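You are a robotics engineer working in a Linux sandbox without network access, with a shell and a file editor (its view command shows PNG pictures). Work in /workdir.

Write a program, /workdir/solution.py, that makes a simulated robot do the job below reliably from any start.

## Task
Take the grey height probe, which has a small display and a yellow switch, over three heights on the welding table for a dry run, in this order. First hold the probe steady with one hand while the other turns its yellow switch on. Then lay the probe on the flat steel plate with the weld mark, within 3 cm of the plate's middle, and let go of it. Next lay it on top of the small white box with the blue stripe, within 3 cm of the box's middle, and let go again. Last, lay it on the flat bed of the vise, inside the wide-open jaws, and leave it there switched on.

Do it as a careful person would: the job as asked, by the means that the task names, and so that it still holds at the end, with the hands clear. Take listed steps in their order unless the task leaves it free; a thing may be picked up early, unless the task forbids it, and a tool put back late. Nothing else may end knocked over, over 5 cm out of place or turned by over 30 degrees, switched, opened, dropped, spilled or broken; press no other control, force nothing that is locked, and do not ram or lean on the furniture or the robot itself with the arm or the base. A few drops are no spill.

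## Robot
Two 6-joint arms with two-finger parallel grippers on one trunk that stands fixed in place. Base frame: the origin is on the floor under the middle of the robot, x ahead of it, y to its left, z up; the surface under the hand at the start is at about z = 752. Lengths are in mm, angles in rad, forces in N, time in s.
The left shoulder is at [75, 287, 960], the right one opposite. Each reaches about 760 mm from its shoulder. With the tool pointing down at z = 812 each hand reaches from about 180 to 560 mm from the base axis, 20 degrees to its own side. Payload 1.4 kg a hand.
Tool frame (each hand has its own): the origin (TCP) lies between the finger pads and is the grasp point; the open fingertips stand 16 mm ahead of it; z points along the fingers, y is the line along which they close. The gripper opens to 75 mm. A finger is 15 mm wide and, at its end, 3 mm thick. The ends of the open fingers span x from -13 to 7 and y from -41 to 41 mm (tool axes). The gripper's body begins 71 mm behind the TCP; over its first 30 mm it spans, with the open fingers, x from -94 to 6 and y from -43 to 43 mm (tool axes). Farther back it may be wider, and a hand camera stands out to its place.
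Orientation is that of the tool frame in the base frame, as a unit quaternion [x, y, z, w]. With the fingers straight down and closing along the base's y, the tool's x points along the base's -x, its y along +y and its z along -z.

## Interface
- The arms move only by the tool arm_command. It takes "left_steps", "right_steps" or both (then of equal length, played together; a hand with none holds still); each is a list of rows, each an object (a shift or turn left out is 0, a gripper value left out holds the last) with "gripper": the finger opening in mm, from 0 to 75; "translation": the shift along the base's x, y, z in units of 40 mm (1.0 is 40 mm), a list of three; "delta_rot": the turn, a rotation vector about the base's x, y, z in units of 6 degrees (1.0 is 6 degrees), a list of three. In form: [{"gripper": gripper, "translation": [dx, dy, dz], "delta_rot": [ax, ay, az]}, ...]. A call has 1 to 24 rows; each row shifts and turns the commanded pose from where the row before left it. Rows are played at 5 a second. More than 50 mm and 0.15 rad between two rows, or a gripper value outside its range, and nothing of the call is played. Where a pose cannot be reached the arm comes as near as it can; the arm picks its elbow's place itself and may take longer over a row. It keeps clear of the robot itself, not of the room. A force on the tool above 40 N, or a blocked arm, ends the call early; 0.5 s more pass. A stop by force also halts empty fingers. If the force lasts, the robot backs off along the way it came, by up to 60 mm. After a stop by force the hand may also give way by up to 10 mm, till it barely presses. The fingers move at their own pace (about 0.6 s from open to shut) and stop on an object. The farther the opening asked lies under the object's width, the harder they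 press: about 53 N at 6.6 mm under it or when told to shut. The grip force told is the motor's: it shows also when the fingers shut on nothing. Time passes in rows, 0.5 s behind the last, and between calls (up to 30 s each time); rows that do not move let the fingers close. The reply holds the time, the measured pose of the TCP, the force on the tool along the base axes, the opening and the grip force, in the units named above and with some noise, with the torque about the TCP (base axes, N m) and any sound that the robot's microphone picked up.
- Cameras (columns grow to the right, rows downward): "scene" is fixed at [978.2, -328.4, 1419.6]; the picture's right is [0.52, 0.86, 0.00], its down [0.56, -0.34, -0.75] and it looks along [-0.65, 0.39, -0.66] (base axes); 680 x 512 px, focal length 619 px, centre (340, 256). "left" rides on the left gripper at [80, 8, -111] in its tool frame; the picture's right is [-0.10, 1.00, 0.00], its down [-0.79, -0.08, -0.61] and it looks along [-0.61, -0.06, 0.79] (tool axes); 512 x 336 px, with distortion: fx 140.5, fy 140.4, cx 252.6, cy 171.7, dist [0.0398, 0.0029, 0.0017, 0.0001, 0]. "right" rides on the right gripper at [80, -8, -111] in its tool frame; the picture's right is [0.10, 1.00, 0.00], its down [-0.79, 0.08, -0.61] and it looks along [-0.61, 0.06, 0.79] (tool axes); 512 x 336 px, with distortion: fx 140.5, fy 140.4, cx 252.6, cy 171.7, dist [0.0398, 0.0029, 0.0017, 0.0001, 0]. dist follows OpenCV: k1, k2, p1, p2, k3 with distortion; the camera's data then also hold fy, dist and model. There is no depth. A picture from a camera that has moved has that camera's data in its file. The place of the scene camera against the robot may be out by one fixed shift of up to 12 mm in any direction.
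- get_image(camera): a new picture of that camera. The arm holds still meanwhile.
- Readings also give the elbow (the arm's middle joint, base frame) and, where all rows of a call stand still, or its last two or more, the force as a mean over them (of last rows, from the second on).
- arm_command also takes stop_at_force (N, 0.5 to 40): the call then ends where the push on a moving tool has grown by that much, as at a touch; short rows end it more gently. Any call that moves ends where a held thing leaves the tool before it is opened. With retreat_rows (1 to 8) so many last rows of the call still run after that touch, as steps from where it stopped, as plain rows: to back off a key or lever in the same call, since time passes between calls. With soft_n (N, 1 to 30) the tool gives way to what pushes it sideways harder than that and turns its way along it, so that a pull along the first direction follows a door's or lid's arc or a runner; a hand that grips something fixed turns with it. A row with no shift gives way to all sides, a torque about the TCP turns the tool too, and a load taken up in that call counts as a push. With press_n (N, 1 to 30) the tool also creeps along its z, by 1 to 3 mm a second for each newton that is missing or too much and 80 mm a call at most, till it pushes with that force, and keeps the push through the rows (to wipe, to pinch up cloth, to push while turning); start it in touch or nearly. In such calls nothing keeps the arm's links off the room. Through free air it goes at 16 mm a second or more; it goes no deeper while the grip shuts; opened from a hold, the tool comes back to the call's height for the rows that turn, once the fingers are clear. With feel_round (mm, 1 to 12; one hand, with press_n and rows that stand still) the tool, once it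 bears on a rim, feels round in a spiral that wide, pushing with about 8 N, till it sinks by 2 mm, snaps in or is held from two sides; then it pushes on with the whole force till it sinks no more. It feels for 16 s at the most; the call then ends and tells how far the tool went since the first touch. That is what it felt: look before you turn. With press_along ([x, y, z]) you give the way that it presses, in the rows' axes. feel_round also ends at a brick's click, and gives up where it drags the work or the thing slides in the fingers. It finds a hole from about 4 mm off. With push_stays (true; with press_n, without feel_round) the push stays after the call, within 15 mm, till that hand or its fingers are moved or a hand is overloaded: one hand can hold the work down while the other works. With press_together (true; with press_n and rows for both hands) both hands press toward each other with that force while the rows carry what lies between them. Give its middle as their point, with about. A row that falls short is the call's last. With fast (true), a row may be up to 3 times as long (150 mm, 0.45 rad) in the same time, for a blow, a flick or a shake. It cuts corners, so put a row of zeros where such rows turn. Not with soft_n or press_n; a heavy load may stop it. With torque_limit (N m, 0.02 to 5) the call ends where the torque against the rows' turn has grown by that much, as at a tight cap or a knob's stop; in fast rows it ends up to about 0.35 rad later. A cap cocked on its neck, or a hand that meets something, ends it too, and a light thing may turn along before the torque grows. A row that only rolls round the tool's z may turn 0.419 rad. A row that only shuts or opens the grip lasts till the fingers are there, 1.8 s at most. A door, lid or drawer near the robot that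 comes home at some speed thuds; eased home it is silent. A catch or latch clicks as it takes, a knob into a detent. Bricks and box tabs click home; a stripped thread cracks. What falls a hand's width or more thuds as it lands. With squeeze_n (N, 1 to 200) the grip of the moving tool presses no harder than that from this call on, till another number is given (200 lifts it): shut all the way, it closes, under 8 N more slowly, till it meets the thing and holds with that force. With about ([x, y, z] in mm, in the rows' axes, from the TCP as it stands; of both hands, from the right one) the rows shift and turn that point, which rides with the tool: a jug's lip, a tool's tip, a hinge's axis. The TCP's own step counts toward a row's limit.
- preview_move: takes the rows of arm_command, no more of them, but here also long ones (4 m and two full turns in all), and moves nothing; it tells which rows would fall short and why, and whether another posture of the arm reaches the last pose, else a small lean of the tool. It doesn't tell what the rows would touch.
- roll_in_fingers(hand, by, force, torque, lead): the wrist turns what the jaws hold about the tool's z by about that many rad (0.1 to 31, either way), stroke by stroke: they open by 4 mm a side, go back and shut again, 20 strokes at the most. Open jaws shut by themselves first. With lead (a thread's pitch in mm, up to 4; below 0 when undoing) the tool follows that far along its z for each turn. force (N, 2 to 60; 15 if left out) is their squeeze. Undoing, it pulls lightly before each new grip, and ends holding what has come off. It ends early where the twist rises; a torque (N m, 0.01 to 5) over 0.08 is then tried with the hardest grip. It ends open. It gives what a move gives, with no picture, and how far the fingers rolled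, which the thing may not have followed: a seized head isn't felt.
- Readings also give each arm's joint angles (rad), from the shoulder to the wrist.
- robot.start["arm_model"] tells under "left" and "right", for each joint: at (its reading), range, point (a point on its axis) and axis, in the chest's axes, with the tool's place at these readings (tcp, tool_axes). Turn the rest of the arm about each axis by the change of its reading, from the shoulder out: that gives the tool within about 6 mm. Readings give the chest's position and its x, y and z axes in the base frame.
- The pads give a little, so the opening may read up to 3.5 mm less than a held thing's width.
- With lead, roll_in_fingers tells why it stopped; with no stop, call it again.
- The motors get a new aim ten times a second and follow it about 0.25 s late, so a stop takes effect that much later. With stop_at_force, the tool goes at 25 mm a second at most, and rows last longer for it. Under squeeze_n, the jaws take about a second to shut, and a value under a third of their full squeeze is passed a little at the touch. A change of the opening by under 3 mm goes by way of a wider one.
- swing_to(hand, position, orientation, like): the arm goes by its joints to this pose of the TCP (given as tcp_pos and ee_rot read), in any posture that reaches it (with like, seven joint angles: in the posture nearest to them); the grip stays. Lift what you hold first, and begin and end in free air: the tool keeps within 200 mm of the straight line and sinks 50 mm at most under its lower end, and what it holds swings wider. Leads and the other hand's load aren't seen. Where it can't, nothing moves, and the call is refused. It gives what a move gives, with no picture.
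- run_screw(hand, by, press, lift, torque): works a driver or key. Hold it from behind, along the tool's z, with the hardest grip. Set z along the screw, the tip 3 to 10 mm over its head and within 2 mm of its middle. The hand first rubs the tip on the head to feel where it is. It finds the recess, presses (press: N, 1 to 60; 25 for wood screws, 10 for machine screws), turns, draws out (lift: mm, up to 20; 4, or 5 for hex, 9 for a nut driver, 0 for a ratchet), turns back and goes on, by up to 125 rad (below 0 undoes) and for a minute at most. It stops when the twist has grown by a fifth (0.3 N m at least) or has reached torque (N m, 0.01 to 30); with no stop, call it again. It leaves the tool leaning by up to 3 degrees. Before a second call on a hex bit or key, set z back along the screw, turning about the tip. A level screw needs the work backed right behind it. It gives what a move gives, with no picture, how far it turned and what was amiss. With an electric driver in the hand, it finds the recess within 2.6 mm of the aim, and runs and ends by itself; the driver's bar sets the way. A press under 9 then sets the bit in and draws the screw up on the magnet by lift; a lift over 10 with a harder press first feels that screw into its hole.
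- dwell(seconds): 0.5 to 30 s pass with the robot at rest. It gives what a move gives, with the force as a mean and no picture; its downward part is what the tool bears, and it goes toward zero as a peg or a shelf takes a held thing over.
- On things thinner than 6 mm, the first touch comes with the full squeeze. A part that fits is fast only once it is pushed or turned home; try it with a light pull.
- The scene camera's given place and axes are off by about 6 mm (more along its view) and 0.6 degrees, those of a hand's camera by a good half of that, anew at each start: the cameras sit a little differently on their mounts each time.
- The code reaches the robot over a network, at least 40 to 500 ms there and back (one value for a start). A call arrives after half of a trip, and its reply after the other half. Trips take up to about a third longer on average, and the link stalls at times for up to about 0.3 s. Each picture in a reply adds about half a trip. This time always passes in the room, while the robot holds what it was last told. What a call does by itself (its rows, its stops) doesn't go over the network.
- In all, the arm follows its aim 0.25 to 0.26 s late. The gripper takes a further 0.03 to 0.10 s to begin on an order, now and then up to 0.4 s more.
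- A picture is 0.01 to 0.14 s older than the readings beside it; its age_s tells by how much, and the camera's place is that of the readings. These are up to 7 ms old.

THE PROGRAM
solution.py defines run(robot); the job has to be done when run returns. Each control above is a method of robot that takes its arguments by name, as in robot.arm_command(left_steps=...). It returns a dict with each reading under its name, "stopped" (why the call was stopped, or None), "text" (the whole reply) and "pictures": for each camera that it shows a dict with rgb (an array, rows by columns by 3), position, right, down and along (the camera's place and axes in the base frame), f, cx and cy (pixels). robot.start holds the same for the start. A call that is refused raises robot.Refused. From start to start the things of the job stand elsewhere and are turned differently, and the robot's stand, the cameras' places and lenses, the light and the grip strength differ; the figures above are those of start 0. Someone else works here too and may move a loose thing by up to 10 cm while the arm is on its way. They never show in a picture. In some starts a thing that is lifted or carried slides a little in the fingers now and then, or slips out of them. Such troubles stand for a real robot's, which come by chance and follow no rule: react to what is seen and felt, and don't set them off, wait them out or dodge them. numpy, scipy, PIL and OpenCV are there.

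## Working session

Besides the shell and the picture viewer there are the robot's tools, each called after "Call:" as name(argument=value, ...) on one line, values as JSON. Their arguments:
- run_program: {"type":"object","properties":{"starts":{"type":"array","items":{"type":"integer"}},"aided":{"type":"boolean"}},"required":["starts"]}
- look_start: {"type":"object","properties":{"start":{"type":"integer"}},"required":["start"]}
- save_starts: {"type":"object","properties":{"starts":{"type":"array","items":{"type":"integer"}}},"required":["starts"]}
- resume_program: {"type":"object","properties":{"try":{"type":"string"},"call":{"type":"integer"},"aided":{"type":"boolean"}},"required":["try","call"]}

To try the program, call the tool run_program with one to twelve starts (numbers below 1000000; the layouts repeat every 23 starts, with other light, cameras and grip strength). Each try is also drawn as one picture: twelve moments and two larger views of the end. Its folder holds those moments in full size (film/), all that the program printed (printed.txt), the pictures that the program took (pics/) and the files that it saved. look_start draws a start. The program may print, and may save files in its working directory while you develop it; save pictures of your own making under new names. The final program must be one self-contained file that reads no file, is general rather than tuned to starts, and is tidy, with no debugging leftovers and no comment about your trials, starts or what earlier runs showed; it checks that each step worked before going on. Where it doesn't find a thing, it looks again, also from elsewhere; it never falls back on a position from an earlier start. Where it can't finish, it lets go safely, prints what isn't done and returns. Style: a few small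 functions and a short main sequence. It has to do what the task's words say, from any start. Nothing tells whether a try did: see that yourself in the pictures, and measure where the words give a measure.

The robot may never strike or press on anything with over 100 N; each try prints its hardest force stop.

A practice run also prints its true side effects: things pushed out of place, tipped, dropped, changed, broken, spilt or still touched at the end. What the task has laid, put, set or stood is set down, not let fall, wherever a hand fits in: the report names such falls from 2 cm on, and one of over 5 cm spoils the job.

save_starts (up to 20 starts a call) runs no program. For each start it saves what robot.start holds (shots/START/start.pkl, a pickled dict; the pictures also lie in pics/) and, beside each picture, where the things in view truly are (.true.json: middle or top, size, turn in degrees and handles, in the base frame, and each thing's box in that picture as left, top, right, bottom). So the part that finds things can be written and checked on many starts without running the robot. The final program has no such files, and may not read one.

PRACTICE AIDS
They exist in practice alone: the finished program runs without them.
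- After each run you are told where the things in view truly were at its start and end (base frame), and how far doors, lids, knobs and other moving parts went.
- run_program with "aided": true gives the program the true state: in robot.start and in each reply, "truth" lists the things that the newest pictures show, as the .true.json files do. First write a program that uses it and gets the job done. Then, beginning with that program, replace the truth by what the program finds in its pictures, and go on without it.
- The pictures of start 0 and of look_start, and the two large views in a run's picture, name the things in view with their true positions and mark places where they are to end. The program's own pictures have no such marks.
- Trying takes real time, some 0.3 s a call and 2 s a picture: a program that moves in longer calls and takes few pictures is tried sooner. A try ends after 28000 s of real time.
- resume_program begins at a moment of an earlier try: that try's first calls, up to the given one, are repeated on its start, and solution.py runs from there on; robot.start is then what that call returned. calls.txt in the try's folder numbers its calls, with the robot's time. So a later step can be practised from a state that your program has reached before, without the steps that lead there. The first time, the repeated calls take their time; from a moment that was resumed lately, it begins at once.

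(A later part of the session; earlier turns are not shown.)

View /workdir/runs/018_start50/film.png

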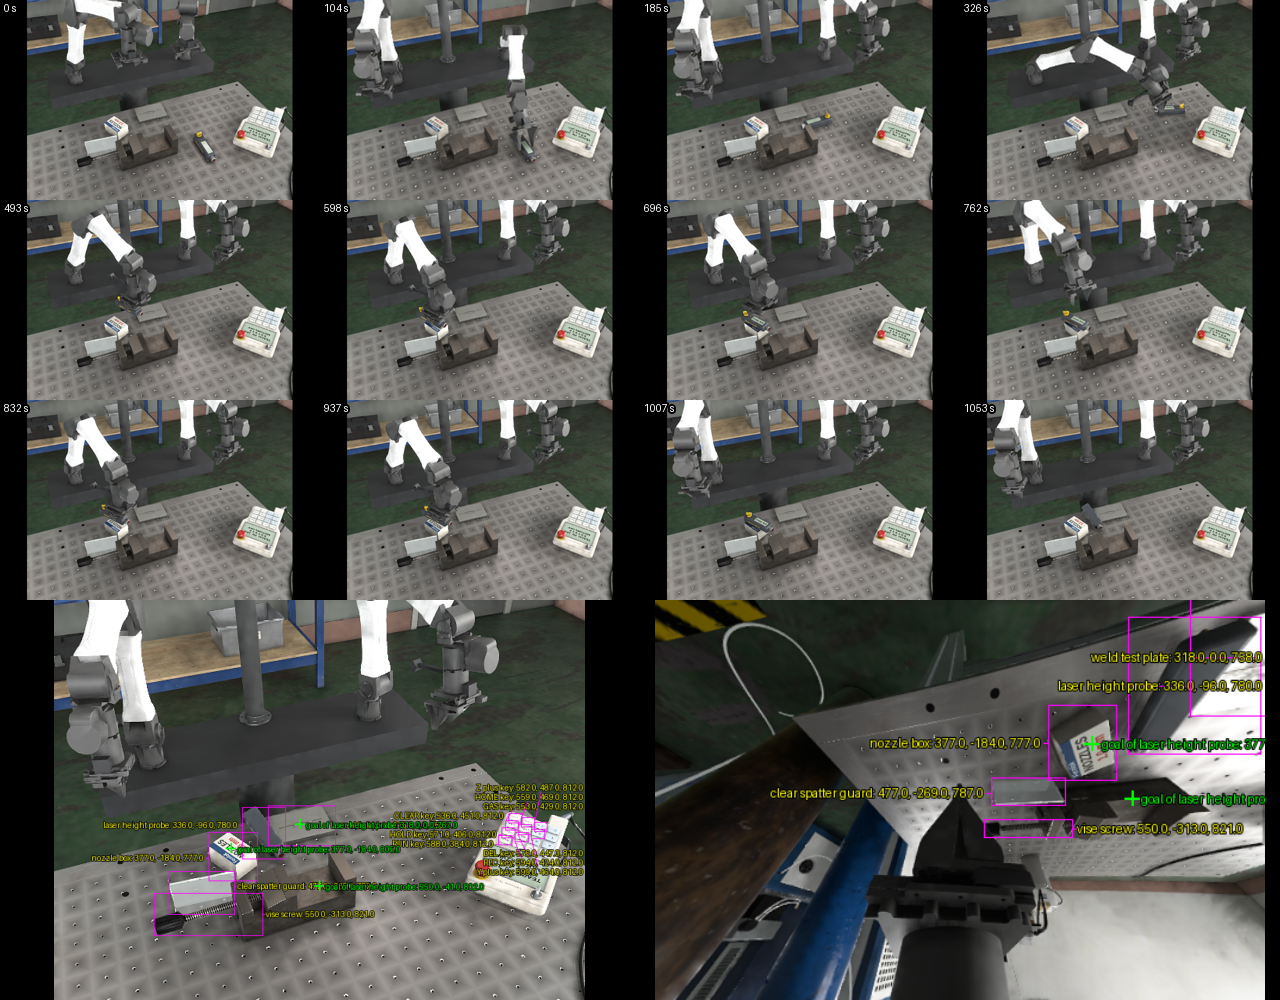

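```bash
cd /workdir; ls; wc -l src/*.py; cat src/10_head.py src/20_cam.py src/30_find.py
```

```text
armfit.py
arr.py
build.py
cand.py
dev.py
ds.py
ed.py
ev.py
exp_common.py
grid.py
handgeo.py
lib.py
marg.py
mont.py
os_.py
pics
pv.py
reg.py
regdata.py
rel.py
replay.py
runs
sd.py
sdall.py
shots
sim.sh
solution.py
src
start0
summ.py
t_find.py
t_plan.py
t_sim.py
tmp
tr.py
   74 src/10_head.py
   81 src/20_cam.py
  145 src/30_find.py
  146 src/40_arm.py
  149 src/50_cell.py
  131 src/60_plan.py
  231 src/70_steps.py
  957 total
"""Switch the height probe on, then lay it on the plate, on the box and in the vise.

Lengths are in mm and angles in rad. Every picture is registered on the table's
hole grid, which also tells where each hand truly is. A hand's stance is
(x, y, z, yaw, tilt): its fingers close along a level line and lean toward yaw.
"""
import itertools
from collections import namedtuple

import cv2
import numpy as np
from scipy.optimize import least_squares
from scipy.spatial.transform import Rotation

DEG = np.pi / 180
UP = np.array([0.0, 0.0, 1.0])
TABLE, PITCH = 752.0, 50.0
PLATE_TOP, BOX_TOP, BED_TOP, GUARD_TOP, JAW_TOP = TABLE + np.array([12, 50, 50, 70, 90])
PROBE_HEIGHT, PROBE_WIDTH = 30.0, 40.0
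KNOB_AT, BLADE_HEIGHT, KNOB_TRAVEL = -55.5, 18.0, 60 * DEG
PLACES, LOOSE = ["plate", "box", "vise"], ["plate", "box"]
WORK_AREA = np.array([480.0, -30.0, 0.0])
ROBOT_BODY = [(925 * UP, 0.0, 130, 420), (870 * UP, 0.0, 175, 420)]  # blocks: middle of the top, yaw, half length and width

Thing = namedtuple("Thing", "pos yaw score")


class Trouble(Exception):
    """A step could not be done."""


# ---------------------------------------------------------------- geometry

def turn(vector):
    return Rotation.from_rotvec(vector.reshape(-1, 3)).as_matrix().reshape(vector.shape + (3,))


def heading(yaw):
    return np.stack([np.cos(yaw), np.sin(yaw), np.zeros_like(yaw)], -1)


def wrap(value, period=2 * np.pi):
    return (value + period / 2) % period - period / 2


def pose(position, rotation):
    frame = np.zeros(rotation.shape[:-2] + (4, 4))
    frame[..., :3, :3], frame[..., :3, 3], frame[..., 3, 3] = rotation, position, 1
    return frame


def tool_pose(stance):
    ahead, side, tilt = heading(stance[..., 3]), heading(stance[..., 3] + np.pi / 2), stance[..., 4:]
    along = np.sin(tilt) * ahead - np.cos(tilt) * UP
    return pose(stance[..., :3], np.stack([np.cross(side, along), side, along], -1))


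def stance_of(frame):
    yaw = np.arctan2(-frame[0, 1], frame[1, 1])
    return np.r_[frame[:3, 3], yaw, np.arctan2(frame[:3, 2] @ heading(yaw), -frame[2, 2])]


def carried(frame, points):
    """Points given in a frame, in the base frame."""
    return points @ np.swapaxes(frame[..., :3, :3], -1, -2) + frame[..., None, :3, 3]


def gap(new, old):
    """The shift and the rotation vector that lead from one pose to another."""
    spin = new[..., :3, :3] @ np.swapaxes(old[..., :3, :3], -1, -2)
    vector = Rotation.from_matrix(spin.reshape(-1, 3, 3)).as_rotvec().reshape(spin.shape[:-1])
    return np.concatenate([new[..., :3, 3] - old[..., :3, 3], vector], -1)


# ---------------------------------------------------------------- cameras

HIDDEN, SEEN, HOLE = range(3)


class Camera:
    """One picture with the pose and lens it was taken with."""

    def __init__(self, picture):
        self.rgb = np.ascontiguousarray(picture["rgb"])
        self.marks = np.full(self.rgb.shape[:2], SEEN, np.uint8)
        self.pos = np.array(picture["position"], float)
        self.axes = Rotation.from_matrix(np.array([picture[k] for k in ("right", "down", "along")]).T).as_matrix()
        self.focal = np.array([picture["f"], picture.get("fy", picture["f"])])
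        self.centre = np.array([picture["cx"], picture["cy"]]) - 0.5
        self.dist = np.array(picture.get("dist", np.zeros(5)), float)

    def move(self, change, pivot):
        """Shift the camera by change[:3] and turn it about the pivot by change[3:]."""
        spin = turn(change[3:])
        self.pos, self.axes = pivot + change[:3] + spin @ (self.pos - pivot), spin @ self.axes

    def project(self, points):
        local = (points - self.pos) @ self.axes
        x, y = np.moveaxis(np.clip(local[..., :2] / np.maximum(local[..., 2:], 1e-6), -4, 4), -1, 0)
        k1, k2, p1, p2, _ = self.dist
        r2 = x * x + y * y
        gain = 1 + k1 * r2 + k2 * r2 * r2 + 2 * p1 * y + 2 * p2 * x
        return np.stack([x * gain + p2 * r2, y * gain + p1 * r2], -1) * self.focal + self.centre

    def mark(self, corners, label):
        """Label the part of the picture that this convex body covers."""
        if np.all((corners - self.pos) @ self.axes[:, 2] > 0):
            cv2.fillConvexPoly(self.marks, cv2.convexHull(self.project(corners).round().astype(np.int32)), label)

    def from_above(self, centre, half, step):
        """The picture laid onto the level plane through centre (rows along x), and its marks."""
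        line = np.arange(-half, half + 1) * step
        points = np.stack(np.broadcast_arrays(line[:, None], line[None], 0.0), -1) + centre
        where = self.project(points).astype(np.float32)
        return (cv2.remap(self.rgb, where, None, cv2.INTER_LINEAR, borderMode=cv2.BORDER_REPLICATE),
                cv2.remap(self.marks, where, None, cv2.INTER_NEAREST))


def spot_holes(camera, centre, radius, step=1.25):
    """Table points that look like holes: small spots of contrast in an even ring."""
    half = int(radius / step)
    rgb, valid = camera.from_above(np.r_[centre[:2], TABLE], half, step)
    grey = cv2.cvtColor(rgb, cv2.COLOR_RGB2GRAY)
    light = np.log(grey + np.float32(25))
    contrast = np.abs(light - np.log(cv2.medianBlur(grey, 13) + np.float32(25)))
    spot = cv2.GaussianBlur(contrast, (0, 0), 2.6 / step)
    ring = (np.abs(np.hypot(*np.mgrid[-12:13, -12:13]) * step - 12) < 3).astype(np.float32)
    busy, mean, square = (cv2.filter2D(image, -1, ring / ring.sum()) for image in (contrast, light, light * light))
    even = (spot > np.maximum(0.025, 4 * busy)) & (spot * spot > 1.3 * (square - mean * mean))
    found = even & (spot == cv2.dilate(spot, np.ones((17, 17)))) & (cv2.erode(valid, np.ones((7, 7))) > 0)
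    return np.c_[(np.argwhere(found) - half) * step + centre[:2], np.full(found.sum(), TABLE)]


def fit_grid(camera, spots, pivot, corner, angle, height):
    """The camera move that puts the spots on the grid through corner, and its covariance; or None."""
    def on_table(change):
        spin = turn(change[..., 3:])
        eye = (pivot + change[..., :3] + spin @ (camera.pos - pivot))[..., None, :]
        rays = (spots - camera.pos) @ np.swapaxes(spin, -1, -2)
        return eye[..., :2] - rays[..., :2] / rays[..., 2:] * (eye[..., 2:] - TABLE) - corner

    tries = np.array(list(itertools.product([0], [0], np.linspace(-height, height, 7), *[np.linspace(-angle, angle, 11)] * 3)))
    waves = np.exp(-2j * np.pi / PITCH * on_table(tries)).sum(1)
    best = np.abs(waves).sum(1).argmax()
    change = np.r_[np.angle(waves[best]) * PITCH / (2 * np.pi), tries[best, 2:]]
    for limit in (8, 5, 3.5):
        nodes = np.round(on_table(change) / PITCH) * PITCH
        good = np.hypot(*(on_table(change) - nodes).T) < limit
        if good.sum() < 10 + 0.1 * len(spots):
            return None
        fit = least_squares(lambda x: (on_table(x) - nodes)[good].ravel(), change, loss="soft_l1", x_scale=[1] * 3 + [0.01] * 3)
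        change = fit.x
    return np.r_[wrap(change[:2], PITCH), change[2:]], np.linalg.pinv(fit.jac.T @ fit.jac)


# ---------------------------------------------------------------- finding things

class Sheet:
    """A picture seen from above in a thing's own axes (u ahead, v to its left), for all shifts at once."""

    def __init__(self, camera, centre, reach, size, step):
        self.camera, self.centre, self.step = camera, centre, step
        self.shifts = int(reach / step)
        self.half = self.shifts + int(size / step) + 2
        self.planes = {}

    def cues(self, height, yaw):
        """Maps of brightness, colours and edges on the level plane this far above the centre."""
        if height not in self.planes:
            rgb, marks = self.camera.from_above(self.centre + height * UP, self.half, self.step)
            red, green, blue = cv2.split(np.log(cv2.GaussianBlur(rgb.astype(np.float32), (0, 0), 1 / self.step) + 12))
            self.planes[height] = cv2.merge([(red + green + blue) / 3, red - green, green - blue, marks.astype(np.float32)])
        spin = cv2.getRotationMatrix2D((self.half, self.half), -yaw / DEG, 1)
        light, red, yellow, marks = cv2.split(cv2.warpAffine(self.planes[height], spin, (2 * self.half + 1,) * 2))
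        du, dv = (1 - 0.02 / (0.02 + np.abs(slope)) for slope in np.gradient(light, self.step))
        return dict(light=light, red=red, yellow=yellow, across=du - dv / 2, along=dv - du / 2, rough=du + dv,
                    valid=marks > SEEN - 0.01, hole=np.maximum(marks - SEEN, 0))

    def means(self, height, yaw):
        """A function that gives the mean of a cue over a rectangle (nan where that is mostly hidden)."""
        cues = self.cues(height, yaw)
        sums = {"valid": cv2.integral(cues["valid"].astype(np.uint8))}

        def total(name, u0, u1, v0, v1):
            if name not in sums:
                sums[name] = cv2.integral(cues[name] * cues["valid"])
            first = self.half - self.shifts + np.round(np.array([u0, u1, v0, v1]) / self.step).astype(int) + [0, 1, 0, 1]
            a, b, c, d = (slice(k, k + 2 * self.shifts + 1) for k in first)
            return sums[name][b, d] - sums[name][a, d] - sums[name][b, c] + sums[name][a, c]

        def mean(name, u0, u1, v0, v1):
            count = total("valid", u0, u1, v0, v1)
            enough = count * self.step ** 2 > 0.25 * (u1 - u0) * (v1 - v0)
            return total(name, u0, u1, v0, v1) / np.where(enough, count, np.nan)
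        return mean


def evidence(value, full):
    """A cue as a vote from -1 to 1; what is hidden does not vote."""
    return np.nan_to_num(np.tanh(value / full))


def agreement(votes, other_votes):
    """High only where both kinds of cue are there."""
    return np.sqrt(np.maximum(np.mean(votes, 0), 0) * np.maximum(np.mean(other_votes, 0), 0))


def rate_probe(sheet, yaw):
    """A pale display on a dark top, and a yellow knob behind it."""
    top, knob = sheet.means(0, yaw), sheet.means(6, yaw)
    rims = [top("light", -17, 46, 7, 10) - top("light", -17, 46, 12, 15),
            top("light", -17, 46, -10, -7) - top("light", -17, 46, -15, -12),
            top("light", -17.5, -14.5, -9, 9) - top("light", -22.5, -19.5, -9, 9),
            top("light", 43.5, 46.5, -9, 9) - top("light", 48.5, 51.5, -9, 9)]
    yellow = knob("yellow", KNOB_AT - 8, KNOB_AT + 8, -8, 8) - top("yellow", -34, -24, -14, 14)
    return agreement([evidence(rim, 0.7) for rim in rims], [evidence(yellow, 0.5)])


def rate_plate(sheet, yaw):
    """A smooth rectangle without holes and with a weld line down its middle."""
    top = sheet.means(0, yaw)
    lines = [top("along", -66, 66, v - 2, v + 2) for v in (-50, 50)] + [top("along", -52, 52, -2, 2)]
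    lines += [top("across", u - 2, u + 2, -46, 46) for u in (-70, 70)]
    rough = np.fmax(top("rough", -62, 62, 22, 42), top("rough", -62, 62, -42, -22))
    return sum(evidence(line, 0.25) for line in lines) / 5 - evidence(rough, 2) - evidence(top("hole", -64, 64, -44, 44), 0.06)


def rate_box(sheet, yaw):
    """A white label with a blue stripe along one side and a red line of text."""
    top = sheet.means(0, yaw)

    def blue(*area):
        return -top("yellow", *area) - top("red", *area)
    stripe = [blue(0, 44, 18, 29) - blue(0, 44, 3, 14), blue(-44, 0, 18, 29) - blue(-44, 0, 3, 14),
              blue(36, 44, 18, 29) - blue(46, 54, 18, 29), blue(0, 44, 24, 29) - blue(0, 44, 31, 36),
              top("light", -42, 42, -29, -24) - top("light", 0, 44, 18, 29)]
    text = top("red", -26, 26, -22, -11) - np.fmax(top("red", -26, 26, -3, 10), top("red", -26, 26, -29, -25))
    return agreement([evidence(cue, 0.4) for cue in stripe], [evidence(text, 0.08)])


def rate_vise(sheet, yaw):
    """The edges of two jaws on a dark body without holes, and a screw behind; u runs toward the fixed jaw."""
    bed, screw, top = (sheet.means(height, yaw) for height in (0, 19, JAW_TOP - BED_TOP))
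    lines = [top("across", u - 2, u + 2, -40, 40) for u in (74, 48.5, -51.5, -74, -138.5, -160.5)]
    lines += [plane("along", *span, v - 2, v + 2) for v in (-43.5, 43.5)
              for plane, span in ((top, (51, 72)), (bed, (-45, 45)), (top, (-72, -53)), (top, (-159, -140)))]
    dark = np.fmax(bed("light", -160, 70, 60, 110), bed("light", -160, 70, -110, -60)) - top("light", -160, 70, -35, 35)
    thread = [screw("rough", *span, -8, 8) - np.fmax(screw("rough", *span, 14, 30), screw("rough", *span, -30, -14))
              for span in ((-215, -180), (-136, -120))]
    rough = np.fmax(bed("rough", -35, 35, -35, 35), top("rough", -125, -82, -25, 25))
    score = np.mean([evidence(cue, 0.3) for cue in lines + 2 * [dark, *thread]], 0) - evidence(rough, 5)
    square = 0.9 + 0.1 * np.cos(4 * yaw)  # a vise is likelier to be bolted square to the table
    return square * (score - evidence(bed("hole", -156, 70, -38, 38), 0.06))


def rate_guard(sheet, yaw):
    """A bright straight edge on top of a pale upright panel."""
    top, panel = sheet.means(0, yaw), sheet.means(-30, yaw)

    def ridge(u0, u1):
        return top("light", u0, u1, -2, 2) - np.fmax(top("light", u0, u1, 4, 8), top("light", u0, u1, -8, -4))
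    edge = [ridge(-62, -22), ridge(-20, 20), ridge(22, 62)]
    pale = [panel("light", *inside, -2, 2) - panel("light", *outside, -2, 2)
            for inside, outside in (((-60, -30), (-90, -72)), ((30, 60), (72, 90)))]
    return agreement([evidence(cue, 0.2) for cue in edge], [evidence(cue, 0.4) for cue in pale])


# How each thing is rated, how far it extends from its middle, the heights its top can have, and the least score that counts.
Kind = namedtuple("Kind", "rate size tops least")
KINDS = {"probe": Kind(rate_probe, 70, PROBE_HEIGHT + np.array([TABLE, PLATE_TOP, BOX_TOP]), 0.65),
         "plate": Kind(rate_plate, 90, [PLATE_TOP], 0.78), "box": Kind(rate_box, 66, [BOX_TOP], 0.7),
         "vise": Kind(rate_vise, 218, [BED_TOP], 0.55), "guard": Kind(rate_guard, 92, [GUARD_TOP], 0.6)}


def best_match(cameras, kind, centre, reach, yaws, step):
    """The shift and yaw that the three most telling pictures rate highest."""
    sheets = [Sheet(camera, centre, reach, KINDS[kind].size, step) for camera in cameras]
    best = Thing(centre, 0.0, -1.0)
    for yaw in yaws:
        scores = np.sort([np.maximum(KINDS[kind].rate(sheet, yaw), 0) for sheet in sheets], axis=0)
        score = np.linalg.norm(scores[-3:], axis=0)
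        if score.max() > best.score:
            u, v = (np.array(np.unravel_index(score.argmax(), score.shape)) - sheets[0].shifts) * step
            best = Thing(centre + u * heading(yaw) + v * heading(yaw + np.pi / 2), wrap(yaw), score.max())
    return best


def match(cameras, kind, centre, reach):
    """The best place for a thing's top, within reach of centre and at its height."""
    rough = best_match(cameras, kind, centre, reach, np.arange(0, 360, 6) * DEG, 2.0)
    return best_match(cameras, kind, rough.pos, 5, rough.yaw + np.arange(-4, 4.1, 0.5) * DEG, 0.5)


def shows_reading(camera, probe):
    """Whether a dark line of print runs down the middle of the probe's display."""
    top = Sheet(camera, probe.pos, 0, KINDS["probe"].size, 0.5).means(0, probe.yaw)
    ink = [np.minimum(top("light", *half, 5, 8), top("light", *half, -8, -5)) - top("light", *half, -3, 3) for half in ((-8, 14), (14, 36))]
    return np.min(ink) > 0.05
```

```bash
cd /workdir; cat src/40_arm.py src/50_cell.py
```

```text
# ---------------------------------------------------------------- arms

JOINT_STEP = np.array([0.08, 0.05, 0.045, 0.08, 0.1, 0.12])  # the most that a joint turns in one row
# The errors of an arm's readings: six joint offsets, a shift of its base, one of its camera, and the base's pitch.
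ERROR_SIZES = np.array([0.008, 0.02, 0.008, 0.05, 0.025, 0.04, 12, 6, 4, 4, 3, 4, 0.02])


def between(start, end, step=25.0, angle=0.1):
    """Stances along the straight way from one to another."""
    count = int(max(np.linalg.norm((end - start)[:3]) / step, np.linalg.norm((end - start)[3:]) / angle)) + 1
    return np.linspace(start, end, count + 1)[1:]


def raised(stance, height):
    return stance + np.multiply.outer(height, [0, 0, 1, 0, 0])


class Arm:
    """One arm: its kinematics, the errors of its readings, and its moves."""

    def __init__(self, robot, side):
        start, model = robot.start, robot.start["arm_model"][side]
        self.robot, self.side, self.used = robot, side, np.any(model["axis"], 1)
        self.home, self.limits, self.points, axes = (np.array(model[key])[self.used] for key in ("at", "range", "point", "axis"))
        self.axes = axes / np.linalg.norm(axes, axis=1, keepdims=True)
        self.chest = pose(start["chest position"], np.transpose(start["chest axes"]))
        self.tool = pose(model["tcp"], Rotation.from_matrix(np.transpose(model["tool_axes"])).as_matrix())
        self.base = carried(self.chest, self.points)[0]
        self.error, self.doubt = np.zeros(13), np.diag(ERROR_SIZES ** 2)
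        self.hold = None  # the grip with which the hand has taken the probe
        self.sounds = []
        self.mishaps = np.zeros((0, 5))  # the stances in which something went wrong
        self.read(start)
        self.start_over()

    def start_over(self):
        """Take the pose that the hand stands in as the one it is told."""
        self.aim, self.stance = self.chain(self.joints)[0], self.unwound(stance_of(self.true_pose()))
        self.lag = np.zeros(6)  # how far the joints' aims lead their readings

    def read(self, reply):
        self.joints = np.array(reply[self.side + "_joint angles"])[self.used]
        self.opening, self.lift = reply[self.side + "_opening"], reply[self.side + "_force"][2]
        self.sounds.append(str(reply.get("heard")))

    def chain(self, joints):
        """The tool's pose at these joint angles, and its Jacobian."""
        frame, points, axes = self.chest, [], []
        for k, (point, axis) in enumerate(zip(self.points, self.axes)):
            spin = turn((joints[..., k, None] - self.home[k]) * axis)
            frame = frame @ pose(point - spin @ point, spin)
            points.append(frame[..., :3, :3] @ point + frame[..., :3, 3])
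            axes.append(frame[..., :3, :3] @ axis)
        frame, points, axes = frame @ self.tool, np.stack(points, -1), np.stack(axes, -1)
        return frame, np.concatenate([np.cross(axes, frame[..., :3, 3:] - points, axis=-2), axes], -2)

    def base_error(self):
        pitch = turn(np.array([0, self.error[12], 0]))
        return pose(self.base + self.error[6:9] - pitch @ self.base, pitch)

    def true_pose(self):
        return self.base_error() @ self.chain(self.joints + self.error[:6])[0]

    def place_camera(self, camera):
        """Move a camera from where the readings put it to where it is reckoned to be."""
        read, true = self.chain(self.joints)[0], self.true_pose()
        camera.move(gap(true, read) + np.r_[true[:3, :3] @ self.error[9:12], 0, 0, 0], read[:3, 3])

    def learn(self, miss, noise):
        """Kalman update of the errors from how far the hand's camera was off; False if that is not credible."""
        frame, slope = self.chain(self.joints + self.error[:6])
        pitch = np.r_[np.cross([0, 1, 0], frame[:3, 3] - self.base), 0, 1, 0]
        slope = np.c_[slope, np.eye(6, 3), np.eye(6, 3) @ frame[:3, :3], pitch]
        doubt = self.doubt + np.diag([0.001] * 6 + [0.4] * 3 + [0] * 4) ** 2
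        weight = np.linalg.inv(slope @ doubt @ slope.T + 9 * noise + np.diag([0.7] * 3 + [0.003] * 3) ** 2)
        if miss @ weight @ miss > 30:
            return False
        gain = doubt @ slope.T @ weight
        self.error, self.doubt = self.error + gain @ miss, doubt - gain @ slope @ doubt
        return True

    def bearing(self, stances):
        return np.arctan2(stances[..., 1] - self.base[1], stances[..., 0] - self.base[0])

    def unwound(self, stances):
        """The same stances, with the yaw that the wrist can turn to."""
        return stances - np.round((stances[..., 3] - self.bearing(stances)) / (2 * np.pi))[..., None] * [0, 0, 0, 2 * np.pi, 0]

    def solve(self, stances):
        """The joint readings at which the hand truly takes these stances, and how far they keep from the limits."""
        wanted, scale = np.linalg.inv(self.base_error()) @ tool_pose(stances), np.repeat([1, 200], 3)
        joints = np.zeros(stances.shape[:-1] + (6,)) + [0, 0.6, 1.4, 0.8, np.pi / 2, 0]
        joints[..., 0] = self.bearing(stances) * self.axes[0, 2]
        joints[..., 5] = wrap(stances[..., 3] - self.bearing(stances)) * self.axes[5, 2]
        for _ in range(14):
            frame, slope = self.chain(joints)
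            miss, across = gap(wanted, frame) * scale, np.swapaxes(slope, -1, -2) * scale
            step = np.linalg.solve(across @ np.swapaxes(across, -1, -2) + 100 * np.eye(6), across @ miss[..., None])[..., 0]
            joints = np.clip(joints + step / np.maximum(1, 2 * np.abs(step).max(-1, keepdims=True)), *self.limits.T)
        room = np.minimum(joints - self.limits[:, 0] - [0, 0, 0.45, 0, 0, 0], self.limits[:, 1] - joints).min(-1)
        return joints - self.error[:6], np.where(np.linalg.norm(miss, axis=-1) < 1, room, -1)

    def play(self, rows, **options):
        """Send rows; False if the robot stopped short of their end."""
        for first in range(0, len(rows), 24):
            reply = self.robot.arm_command(**{self.side + "_steps": rows[first:first + 24]}, **options)
            self.read(reply)
            if reply["stopped"] or "out of reach" in reply["text"]:
                self.start_over()
                return False
        return True

    def follow(self, stances):
        """Go through stances, slowly enough for the elbow to keep up with its motor."""
        goals = self.solve(stances)[0] + self.lag
        rows = []
        for start, goal in zip([self.joints + self.lag, *goals], goals):
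            count = int(np.max(np.abs(goal - start) / JOINT_STEP)) + 1
            for aim in self.chain(np.linspace(start, goal, count + 1)[1:])[0]:
                step, self.aim = gap(aim, self.aim), aim
                parts = int(max(np.linalg.norm(step[:3]) / 45, np.linalg.norm(step[3:]) / 0.14)) + 1
                rows += [{"translation": list(step[:3] / 40 / parts), "delta_rot": list(step[3:] / (6 * DEG) / parts)}] * parts
        self.stance = self.unwound(stances[-1])
        return self.play(rows)

    def miss(self):
        return gap(tool_pose(self.stance), self.true_pose())

    def glide(self, stance, step=15.0, within=2.0):
        """Go straight to a stance in short moves that make up for the joints' friction; False if held back."""
        stance = self.unwound(stance)
        for goal in [*between(self.stance, stance, step), *[stance] * 4]:
            self.lag = np.clip(self.lag + self.solve(self.stance)[0] - self.joints, -0.04, 0.04)
            if not self.follow(goal[None]):
                return False
            if np.allclose(goal, stance) and np.linalg.norm(self.miss() * np.repeat([1, 100], 3)) < within:
                break
        return np.linalg.norm(self.miss()[:3]) < 8

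    def grip(self, opening):
        return self.play([{"gripper": opening}] * 3)

    def holds(self):
        return self.hold is not None and self.opening > 25


# ---------------------------------------------------------------- the table and what is on it

# Upright blocks in a thing's own axes: from u, to u, half width, top (above the thing's place).
BLOCKS = {"probe": [(-76, 76, 20, 0), (KNOB_AT - 12, KNOB_AT + 12, 12, BLADE_HEIGHT)],
          "plate": [(-70, 70, 50, 0)], "box": [(-45, 45, 30, 0)], "guard": [(-75, 75, 8, 0)],
          "vise": [(-162, 76, 45, 0), (49, 76, 45, 40), (-162, -50, 45, 40), (-320, -162, 17, 38)]}


def blocks_of(things):
    return [(thing.pos + (u0 + u1) / 2 * heading(thing.yaw) + top * UP, thing.yaw, (u1 - u0) / 2, half)
            for kind, thing in things.items() for u0, u1, half, top in BLOCKS[kind]]


def corners_of(block):
    centre, yaw, length, width = block
    return carried(pose(centre, turn(yaw * UP)), lattice((-length, length), (-width, width), (TABLE - centre[2], 0)))


def distance_to(block, points):
    centre, yaw, length, width = block
    u, v, z = np.moveaxis((points - centre) @ turn(yaw * UP), -1, 0)
    return np.maximum(np.maximum(np.abs(u) - length, np.abs(v) - width), z)


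def lattice(*spans, step=np.inf):
    lines = [np.unique(np.linspace(low, high, int((high - low) / step) + 2)) for low, high in spans]
    return np.array(list(itertools.product(*lines)))


def finger_points(opening):
    """The outer face of the finger on the tool's +y side."""
    return np.vstack([lattice((-13 + 1.2 * (z - 16), 7), (opening / 2 + 3 + 0.3 * (16 - z),) * 2, (z, z), step=25)
                      for z in (16, 0, -17, -34, -52)])


def hand_points(opening):
    """The fingers, the palm, the camera with its bracket and the wrist, in the tool's frame."""
    finger = finger_points(opening)
    return np.vstack([finger, finger * [1, -1, 1], lattice((-94, 6), (-43, 43), (-62, -62), step=30),
                      lattice((74, 98), (-20, 20), (-129, -105), step=25), lattice((6, 74), (-8, 8), (-106, -106), step=25),
                      lattice((-76, -12), (-32, 32), (-200, -130))])


class Cell:
    """The two arms, the cameras' latest pictures and what they have shown."""

    def __init__(self, robot):
        self.robot, self.things = robot, {}
        self.arms = self.left, self.right = Arm(robot, "left"), Arm(robot, "right")
        self.holes = np.zeros((41, 41), bool)  # the grid's holes seen so far, with the robot in the middle
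        self.corner, self.scene_error = np.zeros(2), None
        self.missed = np.zeros(3)  # where a close look last failed to show the probe

    def cells(self, points):
        index = np.clip(np.round((points[..., :2] - self.corner) / PITCH), -20, 20).astype(int) + 20
        return index[..., 0], index[..., 1]

    def picture(self, name):
        return Camera(self.robot.get_image(camera=name)["pictures"][name])

    def note_holes(self, camera, spots):
        """Remember the spots that lie on the grid, and mark them in their picture."""
        holes = spots[np.hypot(*wrap(spots[:, :2] - self.corner, PITCH).T) < 3.5]
        self.holes[self.cells(holes)] = True
        for hole in holes:
            camera.mark(hole + lattice((-4, 4), (-4, 4), (0, 0)), HOLE)

    def overview(self):
        """A picture of the fixed camera. Its first one lays down where the hole grid is."""
        camera = self.picture("scene")
        if self.scene_error is None:
            fit = fit_grid(camera, spot_holes(camera, WORK_AREA, 600), camera.pos, 0, 2 * DEG, 24)
            if fit is None:
                raise Trouble("the table's holes are not to be seen")
            self.corner, self.scene_error = -fit[0][:2], fit[0] * [0, 0, 1, 1, 1, 1]
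        camera.move(self.scene_error, camera.pos)
        self.note_holes(camera, spot_holes(camera, WORK_AREA, 600))
        return camera

    def look(self, arm):
        """A picture of a hand's camera, which also corrects that arm's errors where it shows enough holes."""
        for _ in range(2):
            camera, tip = self.picture(arm.side), arm.true_pose()
            arm.place_camera(camera)
            for side in (1, -1):
                finger = np.vstack([finger_points(arm.opening), finger_points(arm.opening - 12)]) * [1, side, 1]
                camera.mark(carried(tip, finger), HIDDEN)
            angle, height = (2.5 * DEG, 9) if arm.error.any() else (9 * DEG, 15)
            fit = fit_grid(camera, spot_holes(camera, tip[:3, 3], 350), tip[:3, 3], self.corner, angle, height)
            if fit and arm.learn(*fit):
                camera.move(fit[0], tip[:3, 3])
                self.note_holes(camera, spot_holes(camera, tip[:3, 3], 350))
                break
            arm.read(self.robot.dwell(seconds=2))
        return camera

    def probe(self):
        return np.r_[self.things["probe"].pos, self.things["probe"].yaw, 0]

    def support(self, place):
        """The height of what a thing at this place would lie on."""
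        blocks = blocks_of({kind: self.things[kind] for kind in PLACES if kind in self.things})
        return max([TABLE] + [block[0][2] for block in blocks if distance_to(block, np.r_[place[:2], 0]) < 0])

    def crowding(self, points, margin, without=()):
        """A cost for sets of points (..., n, 3) that come within margin of things, or low over table not seen to be bare."""
        blocks = blocks_of({kind: thing for kind, thing in self.things.items() if kind not in without})
        room = np.array([distance_to(block, points).min(-1) for block in blocks + ROBOT_BODY] + [points[..., 2].min(-1) - TABLE])
        cost = (np.maximum(1 - room / margin, 0) ** 2 * 10 + 100 * (room < 0)).sum(0)
        return cost + 0.2 * (self.doubtful()[self.cells(points)] & (points[..., 2] < JAW_TOP + 10)).sum(-1)

    def doubtful(self):
        """Grid cells behind the table's front row that show no hole and belong to no known thing."""
        nodes = np.dstack([(np.dstack(np.indices(self.holes.shape)) - 20) * PITCH + self.corner, 0 * self.holes])
        known = np.any([distance_to(block, nodes) < 40 for block in blocks_of(self.things)], 0)
        return ~self.holes & ~known & (np.cumsum(self.holes.sum(1) > 3) > 0)[:, None]

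    def locate(self, kind, cameras, centre=WORK_AREA, reach=380):
        """Find a thing in these pictures, within reach of centre; False if it is not seen."""
        found = max((match(cameras, kind, np.r_[centre[:2], top], reach) for top in KINDS[kind].tops), key=lambda thing: thing.score)
        if kind == "probe":
            found = self.settle(cameras, found)
        if found.score >= KINDS[kind].least:
            self.things[kind] = found
        return found.score >= KINDS[kind].least

    def settle(self, cameras, probe):
        """The probe on what lies under it, unless the cameras clearly agree on another height, as when it leans."""
        resting, yaws = self.support(probe.pos) + PROBE_HEIGHT, probe.yaw + np.array([-5, 0, 5]) * DEG
        heights = [resting, *np.arange(TABLE, JAW_TOP + 1, 6) + PROBE_HEIGHT]
        tries = [best_match(cameras, "probe", np.r_[probe.pos[:2], height], 45, yaws, 1.5) for height in heights]
        best = max(tries, key=lambda thing: thing.score * (1.15 if thing is tries[0] else 1))
        return best_match(cameras, "probe", best.pos, 4, best.yaw + np.arange(-4, 4.1, 0.5) * DEG, 0.5)

    def find_guard(self, cameras):
        """Look for a spatter guard about the vise's screw, where the vise itself does not hide it."""
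        vise = self.things["vise"]
        for block, camera in itertools.product(blocks_of({"vise": vise}), cameras):
            camera.mark(corners_of(block), HIDDEN)
        self.locate("guard", cameras, vise.pos - 215 * heading(vise.yaw), 160)

    def keep_track(self, cameras):
        """Follow the plate and the box where someone has clearly moved them; gives those that were seen."""
        before = dict(self.things)
        seen = [kind for kind in LOOSE if self.locate(kind, cameras, before[kind].pos, 130)]
        self.things.update({kind: before[kind] for kind in seen if np.linalg.norm(self.things[kind].pos - before[kind].pos) < 16})
        return seen
```

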